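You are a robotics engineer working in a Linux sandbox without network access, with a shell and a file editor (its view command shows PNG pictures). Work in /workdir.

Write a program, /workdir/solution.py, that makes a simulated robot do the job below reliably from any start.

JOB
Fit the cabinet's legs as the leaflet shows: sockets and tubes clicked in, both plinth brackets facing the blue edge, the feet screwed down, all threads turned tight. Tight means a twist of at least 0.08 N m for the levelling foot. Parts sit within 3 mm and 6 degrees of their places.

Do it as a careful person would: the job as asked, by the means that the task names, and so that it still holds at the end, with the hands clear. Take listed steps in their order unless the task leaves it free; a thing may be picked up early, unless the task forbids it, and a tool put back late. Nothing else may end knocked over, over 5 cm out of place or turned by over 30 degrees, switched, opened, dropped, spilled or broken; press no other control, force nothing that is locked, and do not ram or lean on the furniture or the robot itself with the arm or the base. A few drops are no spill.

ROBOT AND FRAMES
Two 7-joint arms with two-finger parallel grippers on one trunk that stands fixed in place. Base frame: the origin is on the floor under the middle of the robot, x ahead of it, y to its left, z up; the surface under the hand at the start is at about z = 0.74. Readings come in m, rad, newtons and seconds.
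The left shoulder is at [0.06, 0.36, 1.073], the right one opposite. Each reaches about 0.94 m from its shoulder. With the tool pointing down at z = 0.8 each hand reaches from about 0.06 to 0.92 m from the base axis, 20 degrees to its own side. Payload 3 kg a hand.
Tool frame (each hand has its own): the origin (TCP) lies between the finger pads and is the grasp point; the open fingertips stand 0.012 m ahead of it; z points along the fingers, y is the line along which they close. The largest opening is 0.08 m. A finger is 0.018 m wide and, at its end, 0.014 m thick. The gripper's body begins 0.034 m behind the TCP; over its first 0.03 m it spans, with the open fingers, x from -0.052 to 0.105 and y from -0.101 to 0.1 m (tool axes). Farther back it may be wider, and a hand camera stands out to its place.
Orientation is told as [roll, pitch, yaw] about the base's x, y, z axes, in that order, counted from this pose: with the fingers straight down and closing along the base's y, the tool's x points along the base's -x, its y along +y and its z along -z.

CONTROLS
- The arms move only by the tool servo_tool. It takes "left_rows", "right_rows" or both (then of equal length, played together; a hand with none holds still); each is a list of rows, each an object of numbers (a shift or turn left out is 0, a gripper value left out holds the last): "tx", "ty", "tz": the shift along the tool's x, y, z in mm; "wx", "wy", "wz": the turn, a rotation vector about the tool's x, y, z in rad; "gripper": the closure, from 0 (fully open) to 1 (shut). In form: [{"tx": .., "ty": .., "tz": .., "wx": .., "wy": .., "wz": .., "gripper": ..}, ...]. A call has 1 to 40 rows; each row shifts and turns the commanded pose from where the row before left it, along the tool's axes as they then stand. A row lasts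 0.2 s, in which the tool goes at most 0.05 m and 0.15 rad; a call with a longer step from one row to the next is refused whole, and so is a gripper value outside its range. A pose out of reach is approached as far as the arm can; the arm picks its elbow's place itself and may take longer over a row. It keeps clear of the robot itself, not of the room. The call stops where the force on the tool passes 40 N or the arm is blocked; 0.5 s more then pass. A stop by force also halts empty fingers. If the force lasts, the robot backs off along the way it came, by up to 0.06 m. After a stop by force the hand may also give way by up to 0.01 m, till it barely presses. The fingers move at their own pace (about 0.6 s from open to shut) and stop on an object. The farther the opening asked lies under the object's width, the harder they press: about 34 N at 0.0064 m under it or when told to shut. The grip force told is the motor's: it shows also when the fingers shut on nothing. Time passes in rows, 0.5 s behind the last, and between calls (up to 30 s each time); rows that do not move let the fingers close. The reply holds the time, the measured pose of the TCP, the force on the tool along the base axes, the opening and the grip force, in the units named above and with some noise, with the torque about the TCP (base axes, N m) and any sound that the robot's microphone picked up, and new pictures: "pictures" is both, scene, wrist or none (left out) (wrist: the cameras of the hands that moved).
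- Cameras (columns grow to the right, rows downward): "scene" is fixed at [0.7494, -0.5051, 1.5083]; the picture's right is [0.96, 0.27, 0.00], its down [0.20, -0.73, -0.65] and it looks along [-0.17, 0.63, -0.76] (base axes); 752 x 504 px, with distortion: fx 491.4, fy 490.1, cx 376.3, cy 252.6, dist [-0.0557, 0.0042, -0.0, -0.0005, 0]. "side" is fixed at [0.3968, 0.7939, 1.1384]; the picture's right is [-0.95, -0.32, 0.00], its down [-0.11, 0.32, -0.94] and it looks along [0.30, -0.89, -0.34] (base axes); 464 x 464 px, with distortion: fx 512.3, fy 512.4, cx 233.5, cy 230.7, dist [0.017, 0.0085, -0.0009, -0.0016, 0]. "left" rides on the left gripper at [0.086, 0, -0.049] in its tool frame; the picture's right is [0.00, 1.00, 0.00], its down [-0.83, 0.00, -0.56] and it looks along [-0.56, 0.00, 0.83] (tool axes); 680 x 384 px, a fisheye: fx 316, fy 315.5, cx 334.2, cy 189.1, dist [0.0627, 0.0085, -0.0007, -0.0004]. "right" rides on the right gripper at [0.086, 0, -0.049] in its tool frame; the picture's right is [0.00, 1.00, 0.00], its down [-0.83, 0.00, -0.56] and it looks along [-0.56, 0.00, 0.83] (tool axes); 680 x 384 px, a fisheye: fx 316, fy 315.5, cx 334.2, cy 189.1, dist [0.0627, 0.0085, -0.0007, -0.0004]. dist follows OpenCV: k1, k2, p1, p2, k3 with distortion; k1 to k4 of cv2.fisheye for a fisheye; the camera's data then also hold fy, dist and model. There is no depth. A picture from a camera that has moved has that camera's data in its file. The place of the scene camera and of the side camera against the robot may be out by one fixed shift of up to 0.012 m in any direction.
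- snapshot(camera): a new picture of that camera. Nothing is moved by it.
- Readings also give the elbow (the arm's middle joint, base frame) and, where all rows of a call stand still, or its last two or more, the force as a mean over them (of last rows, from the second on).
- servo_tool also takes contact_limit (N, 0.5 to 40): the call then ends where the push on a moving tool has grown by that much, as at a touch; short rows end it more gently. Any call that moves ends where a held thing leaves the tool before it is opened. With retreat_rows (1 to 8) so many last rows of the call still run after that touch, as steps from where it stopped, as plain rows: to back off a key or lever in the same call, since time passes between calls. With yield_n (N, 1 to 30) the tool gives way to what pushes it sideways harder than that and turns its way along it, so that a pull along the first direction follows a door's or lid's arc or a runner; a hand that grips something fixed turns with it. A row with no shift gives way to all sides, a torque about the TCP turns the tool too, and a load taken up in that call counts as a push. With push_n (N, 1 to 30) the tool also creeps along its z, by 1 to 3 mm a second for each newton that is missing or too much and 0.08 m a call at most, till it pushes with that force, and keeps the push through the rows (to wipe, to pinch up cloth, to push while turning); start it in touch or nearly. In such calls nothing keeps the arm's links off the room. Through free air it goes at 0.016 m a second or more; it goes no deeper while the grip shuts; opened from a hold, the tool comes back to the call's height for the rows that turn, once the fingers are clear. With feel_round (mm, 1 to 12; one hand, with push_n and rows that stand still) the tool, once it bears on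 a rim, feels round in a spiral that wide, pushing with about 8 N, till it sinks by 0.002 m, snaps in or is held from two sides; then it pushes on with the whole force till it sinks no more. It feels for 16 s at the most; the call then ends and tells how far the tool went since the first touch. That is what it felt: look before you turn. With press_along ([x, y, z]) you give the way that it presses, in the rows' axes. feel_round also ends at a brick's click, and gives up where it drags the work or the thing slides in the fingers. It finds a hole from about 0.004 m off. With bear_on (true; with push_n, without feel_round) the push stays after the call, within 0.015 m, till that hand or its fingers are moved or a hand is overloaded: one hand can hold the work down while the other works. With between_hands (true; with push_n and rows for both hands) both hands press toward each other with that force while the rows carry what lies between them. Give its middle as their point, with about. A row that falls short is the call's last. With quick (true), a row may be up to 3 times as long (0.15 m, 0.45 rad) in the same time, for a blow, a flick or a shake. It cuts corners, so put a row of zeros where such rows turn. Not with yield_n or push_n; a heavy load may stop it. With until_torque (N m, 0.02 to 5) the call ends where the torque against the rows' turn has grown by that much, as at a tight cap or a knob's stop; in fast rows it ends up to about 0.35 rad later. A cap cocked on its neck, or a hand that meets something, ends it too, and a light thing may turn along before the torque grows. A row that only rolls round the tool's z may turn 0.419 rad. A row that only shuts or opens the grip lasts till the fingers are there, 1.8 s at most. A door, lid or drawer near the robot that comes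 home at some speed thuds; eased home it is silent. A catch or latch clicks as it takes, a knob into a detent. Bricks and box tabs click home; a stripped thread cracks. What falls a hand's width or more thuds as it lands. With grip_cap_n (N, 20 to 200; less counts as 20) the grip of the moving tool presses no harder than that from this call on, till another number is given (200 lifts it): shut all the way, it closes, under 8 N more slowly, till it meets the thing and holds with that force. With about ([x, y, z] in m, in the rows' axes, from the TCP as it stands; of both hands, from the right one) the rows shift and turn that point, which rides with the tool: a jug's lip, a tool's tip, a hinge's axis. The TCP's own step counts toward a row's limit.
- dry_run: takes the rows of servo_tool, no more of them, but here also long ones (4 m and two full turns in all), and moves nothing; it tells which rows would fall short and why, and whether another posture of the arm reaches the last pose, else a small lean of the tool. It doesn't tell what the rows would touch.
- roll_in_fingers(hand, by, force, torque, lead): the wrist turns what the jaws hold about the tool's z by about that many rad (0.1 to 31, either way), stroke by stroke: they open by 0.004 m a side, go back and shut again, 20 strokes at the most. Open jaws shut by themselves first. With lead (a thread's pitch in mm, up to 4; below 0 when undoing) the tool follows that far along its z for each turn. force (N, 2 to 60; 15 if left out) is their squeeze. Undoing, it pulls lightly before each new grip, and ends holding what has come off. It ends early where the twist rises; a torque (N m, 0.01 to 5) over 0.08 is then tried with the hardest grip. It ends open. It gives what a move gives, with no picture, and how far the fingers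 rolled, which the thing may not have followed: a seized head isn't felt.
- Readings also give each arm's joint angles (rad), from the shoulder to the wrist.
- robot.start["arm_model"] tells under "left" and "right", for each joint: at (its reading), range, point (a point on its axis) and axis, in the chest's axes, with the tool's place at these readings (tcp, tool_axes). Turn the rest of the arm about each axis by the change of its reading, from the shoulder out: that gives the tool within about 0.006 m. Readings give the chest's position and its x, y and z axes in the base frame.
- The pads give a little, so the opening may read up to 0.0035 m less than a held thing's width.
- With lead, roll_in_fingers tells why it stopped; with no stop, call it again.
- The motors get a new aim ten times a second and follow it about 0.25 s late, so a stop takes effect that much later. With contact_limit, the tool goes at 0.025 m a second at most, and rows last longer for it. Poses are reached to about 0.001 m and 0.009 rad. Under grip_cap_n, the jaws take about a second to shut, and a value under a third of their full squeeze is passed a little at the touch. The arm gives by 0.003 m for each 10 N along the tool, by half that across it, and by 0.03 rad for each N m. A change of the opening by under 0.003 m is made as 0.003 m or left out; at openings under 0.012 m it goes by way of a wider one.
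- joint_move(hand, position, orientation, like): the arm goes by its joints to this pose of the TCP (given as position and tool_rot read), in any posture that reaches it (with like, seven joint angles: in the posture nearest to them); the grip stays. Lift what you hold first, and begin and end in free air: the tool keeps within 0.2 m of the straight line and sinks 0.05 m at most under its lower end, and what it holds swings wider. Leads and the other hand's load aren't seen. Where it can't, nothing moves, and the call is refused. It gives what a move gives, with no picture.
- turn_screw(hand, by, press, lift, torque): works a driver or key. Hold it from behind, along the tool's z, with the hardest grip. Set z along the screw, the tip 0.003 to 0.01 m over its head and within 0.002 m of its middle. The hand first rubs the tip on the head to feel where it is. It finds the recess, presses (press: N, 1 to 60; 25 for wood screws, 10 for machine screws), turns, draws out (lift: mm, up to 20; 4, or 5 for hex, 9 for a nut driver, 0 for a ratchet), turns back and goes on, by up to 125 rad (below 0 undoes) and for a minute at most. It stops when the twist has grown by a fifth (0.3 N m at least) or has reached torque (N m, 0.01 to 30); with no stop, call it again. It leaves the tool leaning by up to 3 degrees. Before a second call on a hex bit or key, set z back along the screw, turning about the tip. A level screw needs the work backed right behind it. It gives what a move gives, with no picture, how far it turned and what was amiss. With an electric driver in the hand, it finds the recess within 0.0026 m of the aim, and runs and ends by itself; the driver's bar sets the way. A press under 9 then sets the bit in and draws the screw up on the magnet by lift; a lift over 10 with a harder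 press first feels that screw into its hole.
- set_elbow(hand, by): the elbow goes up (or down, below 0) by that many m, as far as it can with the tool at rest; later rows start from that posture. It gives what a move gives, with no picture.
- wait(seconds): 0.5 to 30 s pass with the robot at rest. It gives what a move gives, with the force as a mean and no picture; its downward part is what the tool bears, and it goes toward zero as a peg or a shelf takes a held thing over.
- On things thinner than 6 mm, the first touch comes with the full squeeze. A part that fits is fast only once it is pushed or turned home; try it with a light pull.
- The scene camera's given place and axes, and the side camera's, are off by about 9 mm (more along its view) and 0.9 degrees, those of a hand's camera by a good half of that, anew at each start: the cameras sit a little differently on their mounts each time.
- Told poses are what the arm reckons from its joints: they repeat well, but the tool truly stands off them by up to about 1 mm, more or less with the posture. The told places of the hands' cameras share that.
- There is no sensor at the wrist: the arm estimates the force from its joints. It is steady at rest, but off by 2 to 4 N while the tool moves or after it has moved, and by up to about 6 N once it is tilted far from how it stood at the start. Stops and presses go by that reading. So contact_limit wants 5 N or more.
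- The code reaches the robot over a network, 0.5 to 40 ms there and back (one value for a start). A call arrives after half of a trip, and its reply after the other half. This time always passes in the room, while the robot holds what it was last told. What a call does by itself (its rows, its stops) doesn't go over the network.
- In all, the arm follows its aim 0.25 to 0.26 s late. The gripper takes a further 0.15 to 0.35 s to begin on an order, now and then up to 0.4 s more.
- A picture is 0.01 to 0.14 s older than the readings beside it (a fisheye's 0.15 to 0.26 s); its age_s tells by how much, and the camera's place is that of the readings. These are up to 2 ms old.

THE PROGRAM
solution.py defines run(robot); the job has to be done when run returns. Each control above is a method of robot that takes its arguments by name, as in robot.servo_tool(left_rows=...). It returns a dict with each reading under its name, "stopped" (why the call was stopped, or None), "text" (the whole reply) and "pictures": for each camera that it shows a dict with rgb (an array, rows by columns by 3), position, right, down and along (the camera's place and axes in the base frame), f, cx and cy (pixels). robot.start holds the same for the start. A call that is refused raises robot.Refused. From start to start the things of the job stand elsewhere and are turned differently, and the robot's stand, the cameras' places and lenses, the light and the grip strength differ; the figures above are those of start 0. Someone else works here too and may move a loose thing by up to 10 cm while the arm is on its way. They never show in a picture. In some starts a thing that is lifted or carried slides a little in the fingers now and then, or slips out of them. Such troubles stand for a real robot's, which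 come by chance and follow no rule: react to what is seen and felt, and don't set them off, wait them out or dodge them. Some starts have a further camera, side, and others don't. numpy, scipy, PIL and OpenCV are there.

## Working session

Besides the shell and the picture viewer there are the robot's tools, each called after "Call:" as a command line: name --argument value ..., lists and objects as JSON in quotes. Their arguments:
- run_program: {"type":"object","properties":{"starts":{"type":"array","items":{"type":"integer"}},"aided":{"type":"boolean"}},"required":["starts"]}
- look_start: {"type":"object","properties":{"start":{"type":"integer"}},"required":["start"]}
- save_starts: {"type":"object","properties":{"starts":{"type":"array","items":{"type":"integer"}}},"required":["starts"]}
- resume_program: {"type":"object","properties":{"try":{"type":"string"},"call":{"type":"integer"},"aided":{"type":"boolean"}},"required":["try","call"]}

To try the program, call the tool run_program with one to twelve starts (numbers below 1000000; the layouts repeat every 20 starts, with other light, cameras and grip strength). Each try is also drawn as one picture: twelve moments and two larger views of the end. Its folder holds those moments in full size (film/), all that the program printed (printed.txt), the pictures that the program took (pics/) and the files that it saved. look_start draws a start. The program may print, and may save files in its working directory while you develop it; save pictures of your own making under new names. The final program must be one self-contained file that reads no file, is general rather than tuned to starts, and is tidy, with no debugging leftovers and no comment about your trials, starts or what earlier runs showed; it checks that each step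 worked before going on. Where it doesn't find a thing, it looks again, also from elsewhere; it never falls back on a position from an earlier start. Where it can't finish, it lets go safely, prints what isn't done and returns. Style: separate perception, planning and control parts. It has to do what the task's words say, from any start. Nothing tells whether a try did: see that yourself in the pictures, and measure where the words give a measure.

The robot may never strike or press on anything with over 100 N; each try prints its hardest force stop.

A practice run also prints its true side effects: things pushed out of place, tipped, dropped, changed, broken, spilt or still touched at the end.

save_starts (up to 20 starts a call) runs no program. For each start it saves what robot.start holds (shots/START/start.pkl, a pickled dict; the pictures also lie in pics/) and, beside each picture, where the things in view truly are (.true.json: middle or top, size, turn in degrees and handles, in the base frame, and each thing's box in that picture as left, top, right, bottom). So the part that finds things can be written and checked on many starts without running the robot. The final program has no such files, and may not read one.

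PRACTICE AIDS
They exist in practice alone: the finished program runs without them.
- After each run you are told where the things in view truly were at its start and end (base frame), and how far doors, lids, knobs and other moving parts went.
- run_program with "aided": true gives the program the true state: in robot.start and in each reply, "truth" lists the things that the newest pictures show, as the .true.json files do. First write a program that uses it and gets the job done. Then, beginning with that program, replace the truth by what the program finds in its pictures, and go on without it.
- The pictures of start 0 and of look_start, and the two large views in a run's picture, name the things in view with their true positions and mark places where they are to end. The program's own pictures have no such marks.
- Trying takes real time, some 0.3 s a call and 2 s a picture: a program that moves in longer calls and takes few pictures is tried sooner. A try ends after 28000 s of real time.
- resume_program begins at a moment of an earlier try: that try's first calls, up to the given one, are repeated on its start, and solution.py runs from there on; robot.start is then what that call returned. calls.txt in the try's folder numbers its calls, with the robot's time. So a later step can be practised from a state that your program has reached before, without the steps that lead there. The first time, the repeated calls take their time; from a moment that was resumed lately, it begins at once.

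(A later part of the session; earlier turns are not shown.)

```bash
cd /workdir && ls -la . src dev && wc -l src/*.py && cat build.sh && cat src/1_models.py
```

```text
.:
total 120
drwxr-xr-x 10 agent agent  4096 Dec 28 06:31 .
drwxr-xr-x 22 root  root   4096 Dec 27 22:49 ..
drwxr-xr-x  2 agent agent  4096 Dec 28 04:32 __pycache__
-rwxr-xr-x  1 agent agent   176 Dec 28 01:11 build.sh
drwxr-xr-x  2 agent agent  4096 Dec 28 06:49 dev
drwxr-xr-x  2 agent agent  4096 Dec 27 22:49 pics
drwxr-xr-x 60 agent agent  4096 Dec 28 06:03 runs
drwxr-xr-x 22 agent agent  4096 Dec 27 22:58 shots
-rw-r--r--  1 agent agent 75415 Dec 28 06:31 solution.py
drwxr-xr-x  2 agent agent  4096 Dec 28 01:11 src
drwxr-xr-x  2 agent agent  4096 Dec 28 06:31 src_019
drwxr-xr-x  3 agent agent  4096 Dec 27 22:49 start0

dev:
total 12224
drwxr-xr-x  2 agent agent    4096 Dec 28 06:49 .
drwxr-xr-x 10 agent agent    4096 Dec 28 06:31 ..
-rw-r--r--  1 agent agent  954425 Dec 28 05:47 a.png
-rw-r--r--  1 agent agent 5476975 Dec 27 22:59 all_scene.png
-rw-r--r--  1 agent agent 5865367 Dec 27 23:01 b.png
-rw-r--r--  1 agent agent    3757 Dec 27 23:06 ba1.py
-rw-r--r--  1 agent agent    2843 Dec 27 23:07 base.py
-rw-r--r--  1 agent agent    1943 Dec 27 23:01 cam.py
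-rw-r--r--  1 agent agent    4791 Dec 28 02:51 debug.py
-rw-r--r--  1 agent agent     304 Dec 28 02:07 ed.py
-rw-r--r--  1 agent agent    1749 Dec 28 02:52 faults.py
-rw-r--r--  1 agent agent    2886 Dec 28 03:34 lib.py
-rw-r--r--  1 agent agent    3502 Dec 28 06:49 mc.py
-rw-r--r--  1 agent agent     861 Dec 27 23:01 mont.py
-rw-r--r--  1 agent agent   78341 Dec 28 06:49 prog.py
-rwxr-xr-x  1 agent agent     287 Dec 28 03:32 story.sh
-rw-r--r--  1 agent agent     473 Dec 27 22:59 summ.py
-rw-r--r--  1 agent agent     623 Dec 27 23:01 t1.py
-rw-r--r--  1 agent agent    1738 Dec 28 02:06 t10.py
-rw-r--r--  1 agent agent    1058 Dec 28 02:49 t11.py
-rw-r--r--  1 agent agent     484 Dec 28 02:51 t12.py
-rw-r--r--  1 agent agent     925 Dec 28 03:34 t13.py
-rw-r--r--  1 agent agent     906 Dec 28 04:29 t14.py
-rw-r--r--  1 agent agent     664 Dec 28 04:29 t15.py
-rw-r--r--  1 agent agent     273 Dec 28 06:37 t16.py
-rw-r--r--  1 agent agent     182 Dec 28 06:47 t17.py
-rw-r--r--  1 agent agent     718 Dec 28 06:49 t18.py
-rw-r--r--  1 agent agent     776 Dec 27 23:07 t2.py
-rw-r--r--  1 agent agent     955 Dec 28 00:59 t3.py
-rw-r--r--  1 agent agent     629 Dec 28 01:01 t4.py
-rw-r--r--  1 agent agent     895 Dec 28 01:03 t5.py
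-rw-r--r--  1 agent agent    2512 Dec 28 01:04 t6.py
-rw-r--r--  1 agent agent    1480 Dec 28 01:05 t7.py
-rw-r--r--  1 agent agent     735 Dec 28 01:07 t8.py
-rw-r--r--  1 agent agent    1870 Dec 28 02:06 t9.py

src:
total 100
drwxr-xr-x  2 agent agent  4096 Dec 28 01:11 .
drwxr-xr-x 10 agent agent  4096 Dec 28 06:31 ..
-rw-r--r--  1 agent agent 12797 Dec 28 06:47 1_models.py
-rw-r--r--  1 agent agent 12511 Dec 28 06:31 2_perception.py
-rw-r--r--  1 agent agent  7782 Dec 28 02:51 3_search.py
-rw-r--r--  1 agent agent 18575 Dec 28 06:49 4_planning.py
-rw-r--r--  1 agent agent  9255 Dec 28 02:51 5_control.py
-rw-r--r--  1 agent agent 17421 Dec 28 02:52 6_job.py
  320 src/1_models.py
  255 src/2_perception.py
  141 src/3_search.py
  398 src/4_planning.py
  192 src/5_control.py
  382 src/6_job.py
 1688 total
#!/bin/bash
# build.sh [extra files]: assemble solution.py from src/
cd /workdir; cat src/[1-9]_*.py "$@" > solution.py; python3 -m py_compile solution.py && wc -l solution.py
"""Fits four legs (socket, tube, plinth bracket, levelling foot) to a cabinet's floor panel.

Sections: models, perception, planning, control, the job. Lengths are in m, angles in rad.
"""
from dataclasses import dataclass, field
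from functools import cached_property, lru_cache
from itertools import combinations, islice, product, takewhile

import cv2
import numpy as np
from scipy import ndimage
from scipy.optimize import least_squares
from scipy.spatial.transform import Rotation

# ======================================================================================
# Models: poses, solids, the parts and the hand
# ======================================================================================

X, Y, Z = np.eye(3)
DOWN = np.diag([-1.0, 1.0, -1.0])  # tool axes with the fingers straight down


class Setback(Exception):
    """A step did not go as planned; look again and try anew."""


def turn(vector):
    return Rotation.from_rotvec(vector).as_matrix()


def unit(v):
    return v / (np.linalg.norm(v, axis=-1, keepdims=True) + 1e-12)


def wrap(angle):
    return (angle + np.pi) % (2 * np.pi) - np.pi


def angles(step):
    """A full turn in steps of so many degrees."""
    return np.radians(np.arange(-180, 180, step))


def heading(v):
    return np.arctan2(v[1], v[0])


def apart(a, b):
    """Horizontal distance of two points."""
    return float(np.hypot(a[0] - b[0], a[1] - b[1]))


def swing(a, b):
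    """The least rotation that takes direction a to direction b."""
    axis = np.cross(a, b)
    return turn(unit(axis) * np.arctan2(np.linalg.norm(axis), a @ b))


@dataclass(frozen=True, eq=False)
class Pose:
    p: np.ndarray
    R: np.ndarray = field(default_factory=lambda: np.eye(3))

    def __call__(self, points):
        return points @ self.R.T + self.p

    def __matmul__(self, other):
        return Pose(self(other.p), self.R @ other.R)

    def local(self, points):
        return (points - self.p) @ self.R

    def inverse(self):
        return Pose(-self.p @ self.R, self.R.T)

    def shifted(self, by):
        return Pose(self.p + by, self.R)

    def at_height(self, z):
        return self.shifted((z - self.p[2]) * Z)

    def turned(self, rotation, about):
        return Pose(about + rotation @ (self.p - about), rotation @ self.R)

    @property
    def axis(self):
        return self.R[:, 2]

    @property
    def tilt(self):
        return float(np.arccos(np.clip(self.R[2, 2], -1, 1)))


def slab_span(origin, rays, low, high):
    """Ray lengths at which rays enter and leave the space between two planes."""
    rays = np.where(np.abs(rays) < 1e-9, 1e-9, rays)
    a, b = (low - origin) / rays, (high - origin) / rays
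    return np.minimum(a, b), np.maximum(a, b)


def pipe_span(origin, rays, radius):
    """Ray lengths at which rays enter and leave an endless cylinder about z."""
    a = (rays[:, :2] ** 2).sum(1) + 1e-12
    b = rays[:, :2] @ origin[:2] / a
    square = b * b - (origin[:2] @ origin[:2] - radius ** 2) / a
    root = np.where(square > 0, np.sqrt(np.abs(square)), -np.inf)
    return -b - root, -b + root


@dataclass(frozen=True)
class Drum:
    """A cylinder about z, hollow if it has a bore."""
    low: float
    high: float
    radius: float
    bore: float = 0.0

    def cast(self, origin, rays):
        slab, pipe = slab_span(origin[2], rays[:, 2], self.low, self.high), pipe_span(origin, rays, self.radius)
        enter, leave = np.maximum(slab[0], pipe[0]), np.minimum(slab[1], pipe[1])
        if self.bore:
            hollow = pipe_span(origin, rays, self.bore)
            enter = np.where((hollow[0] < enter) & (enter < hollow[1]), hollow[1], enter)
        return np.where((enter <= leave) & (enter > 0), enter, np.inf)

    def distance(self, points):
        r = np.hypot(points[..., 0], points[..., 1])
        out = np.maximum(r - self.radius, self.bore - r) if self.bore else r - self.radius
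        along = np.maximum(self.low - points[..., 2], points[..., 2] - self.high)
        return np.hypot(np.maximum(out, 0), np.maximum(along, 0)) + np.minimum(np.maximum(out, along), 0)

    def _round(self, radius, step):
        marks = np.linspace(0, 2 * np.pi, max(8, int(2 * np.pi * radius / step)), endpoint=False)
        return np.stack([np.cos(marks), np.sin(marks), 0 * marks], 1)

    def edges(self, eye, step):
        """Points and tangents of the rims and of the side lines as seen from the eye."""
        for radius, z in product({self.radius, self.bore} - {0.0}, {self.low, self.high}):
            out = self._round(radius, min(step, radius / 5))
            yield radius * out + z * Z, np.cross(Z, out)
        heights = np.arange(self.low + step / 2, self.high, step)[:, None]
        spread = np.arccos(min(1.0, self.radius / (np.hypot(*eye[:2]) + 1e-9)))
        for angle in heading(eye) + np.array([-spread, spread]):
            yield self.radius * turn(angle * Z)[:, 0] + heights * Z, np.tile(Z, (len(heights), 1))

    def corners(self):
        return np.array(list(product(*[(-self.radius, self.radius)] * 2, (self.low, self.high))))

    def skin(self, step):
        heights = np.linspace(self.low, self.high, 2 + int((self.high - self.low) / step))
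        return np.vstack([self.radius * self._round(self.radius, step) + z * Z for z in heights])


class Box:
    def __init__(self, x, y, z):
        self.low, self.high = np.sort([x, y, z], axis=1).T

    def cast(self, origin, rays):
        enter, leave = slab_span(origin, rays, self.low, self.high)
        enter, leave = enter.max(1), leave.min(1)
        return np.where((enter <= leave) & (enter > 0), enter, np.inf)

    def distance(self, points):
        out = np.maximum(self.low - points, points - self.high)
        return np.linalg.norm(np.maximum(out, 0), axis=-1) + np.minimum(out.max(-1), 0)

    def edges(self, eye, step):
        for k in range(3):
            marks = np.arange(step / 2, self.high[k] - self.low[k], step)[:, None]
            for corner in self.corners():
                if corner[k] == self.low[k]:
                    yield corner + marks * np.eye(3)[k], np.tile(np.eye(3)[k], (len(marks), 1))

    def corners(self):
        return np.array(list(product(*zip(self.low, self.high))))

    def skin(self, step):
        grid = np.array(list(product(*[np.linspace(a, b, 2 + int((b - a) / step))
                                       for a, b in zip(self.low, self.high)])))
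        return grid[self.distance(grid) > -1e-6]


@dataclass(frozen=True)
class Hold:
    """A place to grip a part, in its own frame, and the hand's turns there in degrees."""
    point: tuple
    width: float
    cost: float = 0.0
    depth: float = 0.003                       # how far ahead of the TCP that point lies
    rolls: tuple = (0,)                        # about the part's axis
    skews: tuple = tuple(range(-180, 180, 15))  # of the fingers from that axis
    twists: tuple = (0,)                       # about the fingers, so that they shut aslant


@dataclass(frozen=True, eq=False)
class Shape:
    """A kind of thing. Its origin is the middle of its lower end as fitted, z its axis."""
    name: str
    solids: tuple
    length: float = 0.0
    seat: float = 0.0      # height of the origin over the panel when fitted
    mouth: float = 0.0     # height over the panel of the rim that it has to pass
    entry: float = 0.0     # how far past that rim it is led before it may be let go
    holds: tuple = ()
    rests: tuple = ()      # each a turn in which it rests on a flat top, then turns from which it falls to that
    pale: bool = False     # light grey, else dark grey
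    round: bool = True
    ends_alike: bool = False

    def cast(self, origin, rays):
        return np.min([solid.cast(origin, rays) for solid in self.solids], axis=0)

    def distance(self, points):
        return np.min([solid.distance(points) for solid in self.solids], axis=0)

    @cached_property
    def skin(self):
        return np.vstack([solid.skin(0.008) for solid in self.solids])

    @cached_property
    def corners(self):
        return np.vstack([solid.corners() for solid in self.solids])


def tipped(axis, *degrees):
    return tuple(turn(np.radians(angle) * axis) for angle in degrees)


def wall_holds():
    """Holds on the bracket's ring with one finger inside it, which suit any turn of the hand."""
    return tuple(Hold(tuple(turn(np.radians(angle) * Z) @ (0.0171, 0, height)), 0.0066, 0.6, 0.010,
                      (angle - 90, angle + 90), (skew,))
                 for height, skew in ((0.010, 0), (0.006, 180)) for angle in range(90, 271, 10))


HOLE = Shape("hole", (Drum(-0.0001, 0.0, 0.0075),))
SOCKET = Shape("socket", (Drum(0.0, 0.012, 0.007), Drum(0.012, 0.017, 0.029), Drum(0.017, 0.047, 0.020, 0.0162)),
               length=0.047, seat=-0.012, mouth=0.0, entry=0.003,
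               rests=(tipped(Y, 29, 45), tipped(Y, 107, 90, 120)),
               holds=(Hold((0, 0, 0.032), 0.040),
                      Hold((0, 0, 0.0145), 0.058, 0.4),
                      Hold((0.019, 0, 0.0295), 0.035, 2.0, skews=(75, 90), twists=(-90, 90))))
TUBE = Shape("tube", (Drum(0.0, 0.100, 0.016, 0.0113),),
             length=0.100, seat=0.005, mouth=0.035, entry=0.007, ends_alike=True,
             rests=(tipped(Y, 0), tipped(Y, 90, 75, 105)),
             holds=(Hold((0, 0, 0.076), 0.032),
                    Hold((0, 0, 0.090), 0.032, 0.4),
                    Hold((0, 0, 0.050), 0.032, 0.4),
                    *(Hold((0, 0, z), 0.032, 2.0, skews=(-90, 90), twists=(-35, -20, 20, 35)) for z in (0.05, 0.08))))
BRACKET = Shape("bracket", (Drum(0.0, 0.016, 0.0204, 0.0165), Box((0.0195, 0.0244), (-0.022, 0.022), (0.0, 0.024))),
                length=0.024, seat=0.035, mouth=0.105, entry=0.010, pale=True, round=False,
                rests=(tipped(Y, 0, -20, 20, -45, 40) + tipped(X, -20, 20, -45, 45), tipped(Y, 90, 75, 105, 120),
                       tipped(Y, 191, 180), tipped(X, 90), tipped(X, -90)),
                holds=(Hold((0, 0, 0.010), 0.041, 0.0, 0.010, (0, 180)),
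                       Hold((0, 0, 0.010), 0.041, 0.3, 0.010, (-15, 15, 165, 195), (0,)),
                       Hold((0.002, 0, 0.010), 0.045, 0.4, 0.008, (-90, 90)),
                       Hold((0.022, 0, 0.015), 0.044, 0.8, 0.007, (0, 180)),
                       Hold((-0.015, 0, 0.008), 0.016, 2.0, rolls=(120, 150, 180, 210, 240), skews=(90,),
                            twists=(-90, 90)),
                       *wall_holds()))
FOOT = Shape("foot", (Drum(0.002, 0.035, 0.0106), Drum(0.035, 0.0635, 0.0161), Drum(0.0635, 0.074, 0.0281),
                      Drum(0.074, 0.076, 0.0268)),
             length=0.076, seat=0.0712, mouth=0.105, entry=0.010,
             rests=(tipped(Y, 75, 60, 90, 105), tipped(Y, 180)),
             holds=(Hold((0, 0, 0.069), 0.056, 0.0, 0.001),
                    Hold((0, 0, 0.046), 0.032, 0.4),
                    Hold((0, 0, 0.020), 0.021, 0.8),
                    Hold((0.028, 0, 0.0698), 0.0125, 2.0, skews=(90,), twists=(-90, 90))))
KIT = {SOCKET: 4, TUBE: 4, BRACKET: 2, FOOT: 4}  # in the leaflet's order

# The panel's origin is the middle of its top; its x axis points to the blue edge.
PANEL_HALF = np.array([0.14, 0.15])
HOLES = np.array([[x, y, 0.0] for x in (0.09, -0.09) for y in (0.10, -0.10)])
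PANEL_THICKNESS = 0.018
TABLE_TOP = 0.74
THREAD_PITCH_MM = 4.0
THREAD_LENGTH = 0.012

WIDEST = 0.08
FINGER_WIDTH = 0.020
WRIST_RADIUS = 0.065
PALM = (Box((-0.033, 0.033), (-0.103, 0.103), (-0.11, -0.034)),
        Box((-0.055, 0.0), (-0.02, 0.02), (-0.085, -0.041)),
        Box((0.0, 0.108), (-0.018, 0.018), (-0.10, -0.045)),
        Box((-0.05, 0.05), (-0.10, 0.10), (-0.16, -0.11)),
        Box((-0.05, 0.05), (-0.05, 0.05), (-0.27, -0.16)))


def fingers(gap):
    """The fingers' boxes in the tool frame at this opening."""
    steps = ((0.0, 0.014, -0.004, 0.012), (0.005, 0.022, -0.016, -0.004), (0.010, 0.027, -0.034, -0.016))
    return tuple(Box((-FINGER_WIDTH / 2, FINGER_WIDTH / 2),
                     (side * (gap / 2 + inner), side * (gap / 2 + outer)), (back, front))
                 for side in (-1, 1) for inner, outer, back, front in steps)


@dataclass(eq=False)
class Part:
    shape: Shape
    pose: Pose

    @property
    def middle(self):
        return self.pose(self.shape.length / 2 * Z)

    @property
    def points(self):
        return self.pose(self.shape.skin)

    def cast(self, eye, rays):
        return self.shape.cast(self.pose.local(eye), rays @ self.pose.R)

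    def distance(self, points):
        return self.shape.distance(self.pose.local(points))

    def at(self, pose):
        return Part(self.shape, pose)

    def same(self, other):
        return other is not None and other.shape is self.shape and np.linalg.norm(other.middle - self.middle) < 0.012
```

```bash
cd /workdir && cat src/4_planning.py
```

```text
# ======================================================================================
# Planning: what stands where, how to grip it, where to take it and by which way
# ======================================================================================

MOST_LEAN = np.radians(62)   # of the hand from straight down
MOST_SKEW = np.radians(47)   # the same while it leads a part into a leg
MOST_REGRIPS = 3
MARGINS = (0.012, 0.004)     # room for the hand: wished for, and the least
BACK_OFF = 0.06              # from where a grip is approached, and a part is held over its place


@dataclass(eq=False)
class Leg:
    name: str
    base: np.ndarray         # middle of its hole at the panel's top
    needs: list              # the shapes that it gets, in order
    fitted: list = field(default_factory=list)
    threaded: bool = False   # whether its foot is known to have taken the thread


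class Scene:
    """What is known of the panel, the parts and the things round them."""

    def __init__(self, panel):
        self.panel = panel
        self.legs = [Leg(f"leg {i + 1}", panel(hole), [s for s in KIT if s is not BRACKET or hole[0] > 0])
                     for i, hole in enumerate(HOLES)]
        self.loose = []
        self.furniture = []
        self.furnish()

    def furnish(self):
        """Model what carries the kit from where its parts stand, and keep off the leaflet behind it."""
        def block(half, top, pose, name="wood"):
            return Part(Shape(name, (Box((-half[0], half[0]), (-half[1], half[1]), (top - 0.12, top)),)), pose)

        spots = [self.panel.local(part.pose.p)[:2] for part in self.loose]
        low = np.min([-PANEL_HALF - 0.03] + [spot - 0.045 for spot in spots], axis=0)
        high = np.max([PANEL_HALF + 0.03] + [spot + 0.045 for spot in spots], axis=0)
        slope = turn(-1.15 * Y)
        behind = self.panel.p + 0.17 * X - 2 * PANEL_THICKNESS * Z + slope @ (0.2 * X)
        self.furniture = [block((2, 2), 0, Pose(TABLE_TOP * Z)),
                          block((high - low) / 2, -PANEL_THICKNESS, self.panel @ Pose(np.r_[(low + high) / 2, 0])),
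                          block(PANEL_HALF + 0.018, -0.006, self.panel),
                          block(PANEL_HALF, 0, self.panel, "panel"),
                          block((0.2, 0.34), 0, Pose(behind, slope), "leaflet")]
        stands = {SOCKET: (0.045, 0.012), FOOT: (0.045, 0.022), TUBE: (0.008, 0.016)}
        for part in self.loose:
            if part.shape in stands and part.pose.tilt < 0.1:
                half, top = stands[part.shape]
                self.furniture.append(block((half, half), top, Pose(part.pose.p, self.panel.R)))

    def place(self, shape, leg, height=None):
        """The pose of a shape on a leg's axis: as fitted, or at this height over the panel."""
        return Pose(leg.base + (shape.seat if height is None else height) * Z, self.panel.R)

    def stack(self, leg):
        return [Part(shape, self.place(shape, leg)) for shape in leg.fitted]

    def parts(self, without=None):
        fitted = [part for leg in self.legs for part in self.stack(leg)]
        return [part for part in self.loose + fitted if not part.same(without)]

    def obstacles(self, without=None):
        return self.parts(without) + self.furniture

    def missing(self):
        there = [part.shape for part in self.parts()]
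        return {shape: count - there.count(shape) for shape, count in KIT.items()}

    def entered(self, shape, leg):
        """The loose part of this shape that already stands in its place on the leg, if any."""
        for part in self.loose:
            if (part.shape is shape and part.pose.tilt < 0.2 and apart(part.pose.p, leg.base) < 0.005
                    and part.pose.p[2] < leg.base[2] + shape.mouth - 0.0015):
                return part
        return None

    def free(self, shape):
        taken = [self.entered(shape, leg) for leg in self.legs if shape in leg.needs and shape not in leg.fitted]
        return [part for part in self.loose if part.shape is shape and part not in taken]


# ---- room for the hand ----

def lean(tool):
    return np.pi - tool.tilt


def backed(tool, by):
    return tool.shifted(-by * tool.axis)


def wrist(tool, shoulder):
    """About where the arm's wrist joint is when the tool stands so."""
    inward = (shoulder - tool.p) * (1, 1, 0)
    return tool.p - 0.207 * tool.axis + 0.088 * unit(inward - (inward @ tool.axis) * tool.axis)


@lru_cache(maxsize=None)
def hand_points(gap_mm):
    """Points on the hand, and a factor on their distances: the fingers may pass closer."""
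    tips = np.vstack([box.skin(0.007) for box in fingers(gap_mm / 1000)])
    palm = np.vstack([box.skin(0.016) for box in PALM])
    return np.vstack([tips, palm]), np.r_[np.full(len(tips), 3.0), np.ones(len(palm))]


@lru_cache(maxsize=256)
def bounds(shape, pose, margin):
    corners = pose(shape.corners)
    return corners.min(0) - margin, corners.max(0) + margin


def hand_clears(tool, gap, obstacles, margin, load=None):
    """Whether the hand, and a load given in its frame, keep this far from the obstacles."""
    points, factors = hand_points(round(gap * 1000))
    if load is not None:
        points, factors = np.vstack([points, load.points]), np.r_[factors, np.ones(len(load.shape.skin))]
    points = tool(points)
    for obstacle in obstacles:
        low, high = bounds(obstacle.shape, obstacle.pose, margin)
        near = np.flatnonzero(points[:, 2] < high[2])
        near = near[((points[near] > low) & (points[near] < high)).all(1)]
        if len(near) and (obstacle.distance(points[near]) * factors[near]).min() <= margin:
            return False
    return True


def clears(arm, tool, gap, obstacles, margin, load=None):
    """The same for hand, load and wrist."""
    joint = wrist(tool, arm.shoulder)
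    tall = (o for o in obstacles if bounds(o.shape, o.pose, margin)[1][2] > joint[2] - WRIST_RADIUS)
    return (hand_clears(tool, gap, obstacles, margin, load)
            and all(obstacle.distance(joint) > WRIST_RADIUS + margin for obstacle in tall))


def accessible(arm, tool, gap, obstacles, margin):
    """Whether the arm can come to this pose, and leave it, along the fingers or from above."""
    ways = ((0, 0), (1, 0), (0.33, 0), (0.67, 0), (0, 0.5), (1, 0.5))
    poses = (backed(tool, back * BACK_OFF).shifted(up * BACK_OFF * Z) for back, up in ways)
    return (all(clears(arm, pose, gap, obstacles, margin) for pose in poses)
            and arm.may_reach(tool) and arm.may_reach(backed(tool, BACK_OFF)))


def route(arm, goal, gap, obstacles, load=None):
    """Stretches of poses that lead up, across no higher than need be, and down to the goal.

    An empty hand rises once; a load stays low and rises in steps as things come in its way.
    """
    stretches, start = [], arm.pose
    for level in np.arange(min(start.p[2], goal.p[2]), TABLE_TOP + 0.5, 0.015):
        across = arm.between(start.at_height(max(level, start.p[2])),
                             goal.at_height(level if load else max(level, goal.p[2])))
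        free = list(takewhile(lambda pose: clears(arm, pose, gap, obstacles, 0.018, load), across))
        if len(free) == len(across):
            return stretches + [free[:1], free, [goal]]
        if load and len(free) > 2:
            stretches, start = stretches + [free[:1], free], free[-1]
    raise Setback("no free way for the hand")


# ---- grips ----

@dataclass(frozen=True, eq=False)
class Grasp:
    """A way for the hand to sit on a kind of part."""
    hold: Pose       # of the tool, in the part's frame
    least: float     # opening once the part has turned square to the pads
    width: float     # opening at the first touch
    cost: float

    @property
    def opening(self):
        return min(WIDEST, self.width + 0.022)


@dataclass(eq=False)
class Grip:
    """A grasp by one arm on one part."""
    arm: "Arm"
    grasp: Grasp
    part: Part
    guise: Pose      # the part's pose as this grip counts it
    hold: Pose       # the grasp's at first, then as it is found to be
    cost: float

    @property
    def tool(self):
        return self.guise @ self.hold

    def fits(self, obstacles, margin):
        return accessible(self.arm, self.tool, self.grasp.opening, obstacles, margin)


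@dataclass
class Plan:
    grip: Grip
    goal: Pose = None    # of the part
    stops: tuple = ()    # poses that the tool has to reach after the grip


@lru_cache(maxsize=None)
def grasps(shape):
    """The grasps in which only the pads touch a shape."""
    found, part = [], Part(shape, Pose(0 * Z))
    for spot in shape.holds:
        for roll, skew, twist in np.radians(list(product(spot.rolls, spot.skews, spot.twists))):
            axes = turn(roll * Z) @ turn(skew * Y) @ DOWN @ turn(twist * Z)
            aslant = abs(wrap(4 * twist)) / 4
            width = (spot.width + FINGER_WIDTH * np.sin(aslant)) / np.cos(aslant)
            grasp = Grasp(Pose(np.array(spot.point) - spot.depth * axes[:, 2], axes), spot.width, width,
                          spot.cost + skew ** 2 + 0.5 * (abs(skew) > 0.01) + aslant)
            if all(hand_clears(grasp.hold, gap, [part], 0.001) for gap in (width + 0.003, grasp.opening)):
                found.append(grasp)
    return found


def guises(part, step):
    """The poses that a part may as well be said to have, spun about its axis in steps of so many degrees."""
    if not part.shape.round:
        return [part.pose]
    ends = [part.pose] + [part.pose @ Pose(part.shape.length * Z, turn(np.pi * X))] * part.shape.ends_alike
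    return [Pose(end.p, R) for end in ends
            for R in turn(heading(end.axis) * Z) @ turn(end.tilt * Y) @ turn(angles(step)[:, None] * Z)]


def grips(part, ways, step=15):
    """The grips on a part that these ways (arm, grasp) give, with a cost for being askew or awkward."""
    found, poses = [], guises(part, step)
    ups = np.array([pose.R[2] for pose in poses])
    for arm, grasp in ways:
        slopes = ups @ grasp.hold.R
        for k in np.flatnonzero((-slopes[:, 2] >= np.cos(MOST_LEAN)) & (np.abs(slopes[:, 1]) < 0.55)):
            tool = poses[k] @ grasp.hold
            if arm.may_reach(tool):
                cost = grasp.cost + lean(tool) ** 2 + 2 * abs(slopes[k, 1]) + arm.strain(tool)
                found.append(Grip(arm, grasp, part, poses[k], grasp.hold, cost))
    return found


def cheapest(options):
    return sorted(options, key=lambda option: option.cost)


def working_plans(scene, arms, part):
    """Grips along the axis of a part that stands on a leg."""
    ways = [(arm, grasp) for arm in arms for grasp in grasps(part.shape) if lean(grasp.hold) < 0.01]
    options, obstacles = grips(part, ways), scene.obstacles(part)
    for grip in options:
        arm = grip.arm
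        grip.cost += apart(arm.pose.p, part.pose.p) + 0.2 * abs(arm.yaw(grip.tool) - arm.yaw(arm.pose))
    return (Plan(grip) for margin, grip in product(MARGINS, cheapest(options)) if grip.fits(obstacles, margin))


# ---- taking a part to its leg ----

def entries(scene, arm, grasp, part, leg, margin):
    """The poses in which an arm with this grasp can lead a part into the leg, each with the tool's stops."""
    shape, own = part.shape, scene.stack(leg)
    others = [other for other in scene.obstacles(part) if apart(other.pose.p, leg.base) > 1e-6]
    height = shape.mouth - shape.entry - 0.003
    for angle in angles(15) if shape.round else [0.0]:
        goal = scene.place(shape, leg, height) @ Pose(0 * Z, turn(angle * Z))
        tool = goal @ grasp.hold
        over = tool.shifted((shape.mouth + BACK_OFF - height) * Z)
        deepest = tool.shifted(-min(0.02, height - shape.seat) * Z)
        if (lean(tool) <= MOST_SKEW and arm.may_reach(over) and hand_clears(tool, grasp.width, own, 0.002)
                and accessible(arm, deepest, grasp.opening, others, margin)):
            yield goal, (over, deepest)


def fitting_plans(scene, arms, shape, leg):
    """Grips on free parts that also suit leading them into the leg, the best first."""
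    ways = [(arm, grasp) for arm in arms for grasp in grasps(shape) if lean(grasp.hold) <= MOST_SKEW]
    options = [grip for part in scene.free(shape) for grip in grips(part, ways)]
    for grip in options:
        grip.cost += 0.5 * apart(grip.part.pose.p, leg.base)
    ways_in = lru_cache(maxsize=None)(lambda *how: list(entries(scene, *how)))
    for margin, grip in product(MARGINS, cheapest(options)):
        arm, part = grip.arm, grip.part
        ends = ways_in(arm, grip.grasp, part, leg, margin)
        if ends and grip.fits(scene.obstacles(part), margin):
            yield Plan(grip, *min(ends, key=lambda end: arm.strain(end[1][1])
                                  + 0.05 * abs(arm.yaw(end[1][1]) - arm.yaw(grip.tool))))


def lowest_release(scene, grip, axes, leg):
    """How low over the panel a held part gets before the hand meets the leg."""
    shape = grip.part.shape
    heights = np.arange(shape.mouth - shape.entry, shape.seat, -0.001)
    free = [hand_clears(Pose(leg.base + height * Z, axes) @ grip.hold, grip.grasp.width, scene.stack(leg), 0.002)
            for height in heights]
    return heights[max(0, (free + [False]).index(False) - 1)]


def next_leg(scene, arms, shape, legs):
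    """The leg to go on with: one whose part is already in, else the one with the least choice."""
    def choice(leg):
        able = [arm for arm in arms if arm.may_reach(arm.facing(leg.base + 0.1 * Z))]
        return sum(arm.may_reach(arm.facing(part.middle)) for arm in able for part in scene.free(shape))

    return min(legs, key=lambda leg: (scene.entered(shape, leg) is None, choice(leg), leg.base[1]))


# ---- setting a part down to take it anew ----

def flat_spots(scene, obstacles):
    """Points on the board that have a level, empty top all round them."""
    eye = scene.panel.p + 1000 * Z
    disc = np.array([v for v in product(*[np.arange(-0.048, 0.05, 0.008)] * 2, [0]) if np.linalg.norm(v) < 0.05])
    grid = np.array(list(product(np.arange(-0.12, 0.13, 0.04), np.arange(-0.32, 0.33, 0.04), [0])))
    spots = []
    for point in scene.panel(grid[np.argsort(np.linalg.norm(grid, axis=1))]):
        tops = eye[2] - np.min([obstacle.cast(eye, unit(point + disc - eye)) for obstacle in obstacles], axis=0)
        if np.ptp(tops) < 0.002 and tops[0] > TABLE_TOP + 0.01 and all(apart(point, s) > 0.05 for s in spots):
            spots.append(np.r_[point[:2], tops.mean()])
    return spots


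def resting_places(scene, part):
    """Places to set a part down: each is the part at rest, then as it may also be let go."""
    shape, obstacles, places = part.shape, scene.obstacles(part), []
    for spot, rest, yaw in product(flat_spots(scene, obstacles), shape.rests, turn(angles(30)[:, None] * Z)):
        poses = [Pose(spot, yaw @ axes) @ Pose(-shape.length / 2 * Z) for axes in rest]
        place = [part.at(pose.shifted((spot[2] - pose(shape.skin)[:, 2].min()) * Z)) for pose in poses]
        if all(other.distance(place[0].points).min() > 0.015 for other in scene.parts(part)):
            places.append(place)
    return places


def setting_down_plans(scene, arms, part, leg):
    """Moves after which a part can be taken for the leg, at once or after as few more as may be.

    The search goes backward from the grasps that suit the leg: to the places where those can
    be taken, to the grasps that can leave a part there, and so on.
    """
    obstacles, margin = scene.obstacles(part), np.mean(MARGINS)
    ways = list(product(arms, grasps(part.shape)))
    starts = {}
    for least, grip in product(MARGINS, cheapest(grips(part, ways))):
        if (grip.arm, grip.grasp) not in starts and grip.fits(obstacles, least):
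            starts[grip.arm, grip.grasp] = grip
    places = {place[0]: place for place in resting_places(scene, part)} if starts else {}

    def releases(place, by):
        return cheapest(grip for pose in place for grip in grips(pose, by, 90))

    useful = [way for way in ways if any(entries(scene, *way, part, leg, margin))]
    for _ in range(MOST_REGRIPS):
        reached = []
        for grip in releases(list(places), useful):
            if grip.part in places and grip.fits(obstacles, margin):
                reached.append(places.pop(grip.part))
                for end in releases(reached[-1], starts):
                    if end.fits(obstacles, margin):
                        yield Plan(starts[end.arm, end.grasp], end.guise, (end.tool.shifted(0.04 * Z), end.tool))
                        break
        ways, useful = [way for way in ways if way not in useful], []
        for place in reached:
            for end in releases(place, [way for way in ways if way not in useful]):
                if (end.arm, end.grasp) not in useful and end.fits(obstacles, margin):
                    useful.append((end.arm, end.grasp))


# ---- turning a bracket that sits on its leg ----

LEVER = 0.018    # from the middle of the plate to where it is pushed
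RUN_UP = 0.018


@dataclass
class Nudge:
    arm: "Arm"
    gap: float
    tool: Pose       # with a fingertip at the plate once the bracket has turned
    along: np.ndarray
    cost: float


def nudges(scene, arms, part, by):
    """Ways to turn a bracket by an angle, pushing back one end of its plate with a fingertip's corner."""
    goal, beyond = (part.at(part.pose.turned(turn(angle * Z), part.pose.p)) for angle in (by, by + 0.15 * np.sign(by)))
    plate, along = BRACKET.solids[-1], -goal.pose.R[:, 0]
    spot = goal.pose(np.array([plate.high[0], np.sign(by) * LEVER, 0.6 * plate.high[2]]))
    options, obstacles = [], scene.obstacles(part)
    for gap, leaning, toward, roll in product((0.0, WIDEST), np.radians((15, 30, 45, 55)), angles(15), angles(30)):
        axes = turn(toward * Z) @ turn(leaning * Y) @ turn(roll * Z) @ DOWN
        corners = np.array(list(product((-0.009, 0.009), (-gap / 2 - 0.014, gap / 2 + 0.014), (0.012,)))) @ axes.T
        tool = Pose(spot - corners[np.argmax(corners @ along)], axes)
        options += [Nudge(arm, gap, tool, along, leaning ** 2 + arm.strain(tool)) for arm in arms if arm.may_reach(tool)]
    for margin, nudge in product(MARGINS, cheapest(options)):
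        arm, gap, tool = nudge.arm, nudge.gap, nudge.tool
        if (hand_clears(tool.shifted(-0.002 * along), gap, [goal, beyond], 0.001)
                and clears(arm, tool.shifted(0.002 * along), gap, obstacles, margin)
                and accessible(arm, tool.shifted(-RUN_UP * along), gap, obstacles + [part], margin)):
            yield nudge
```

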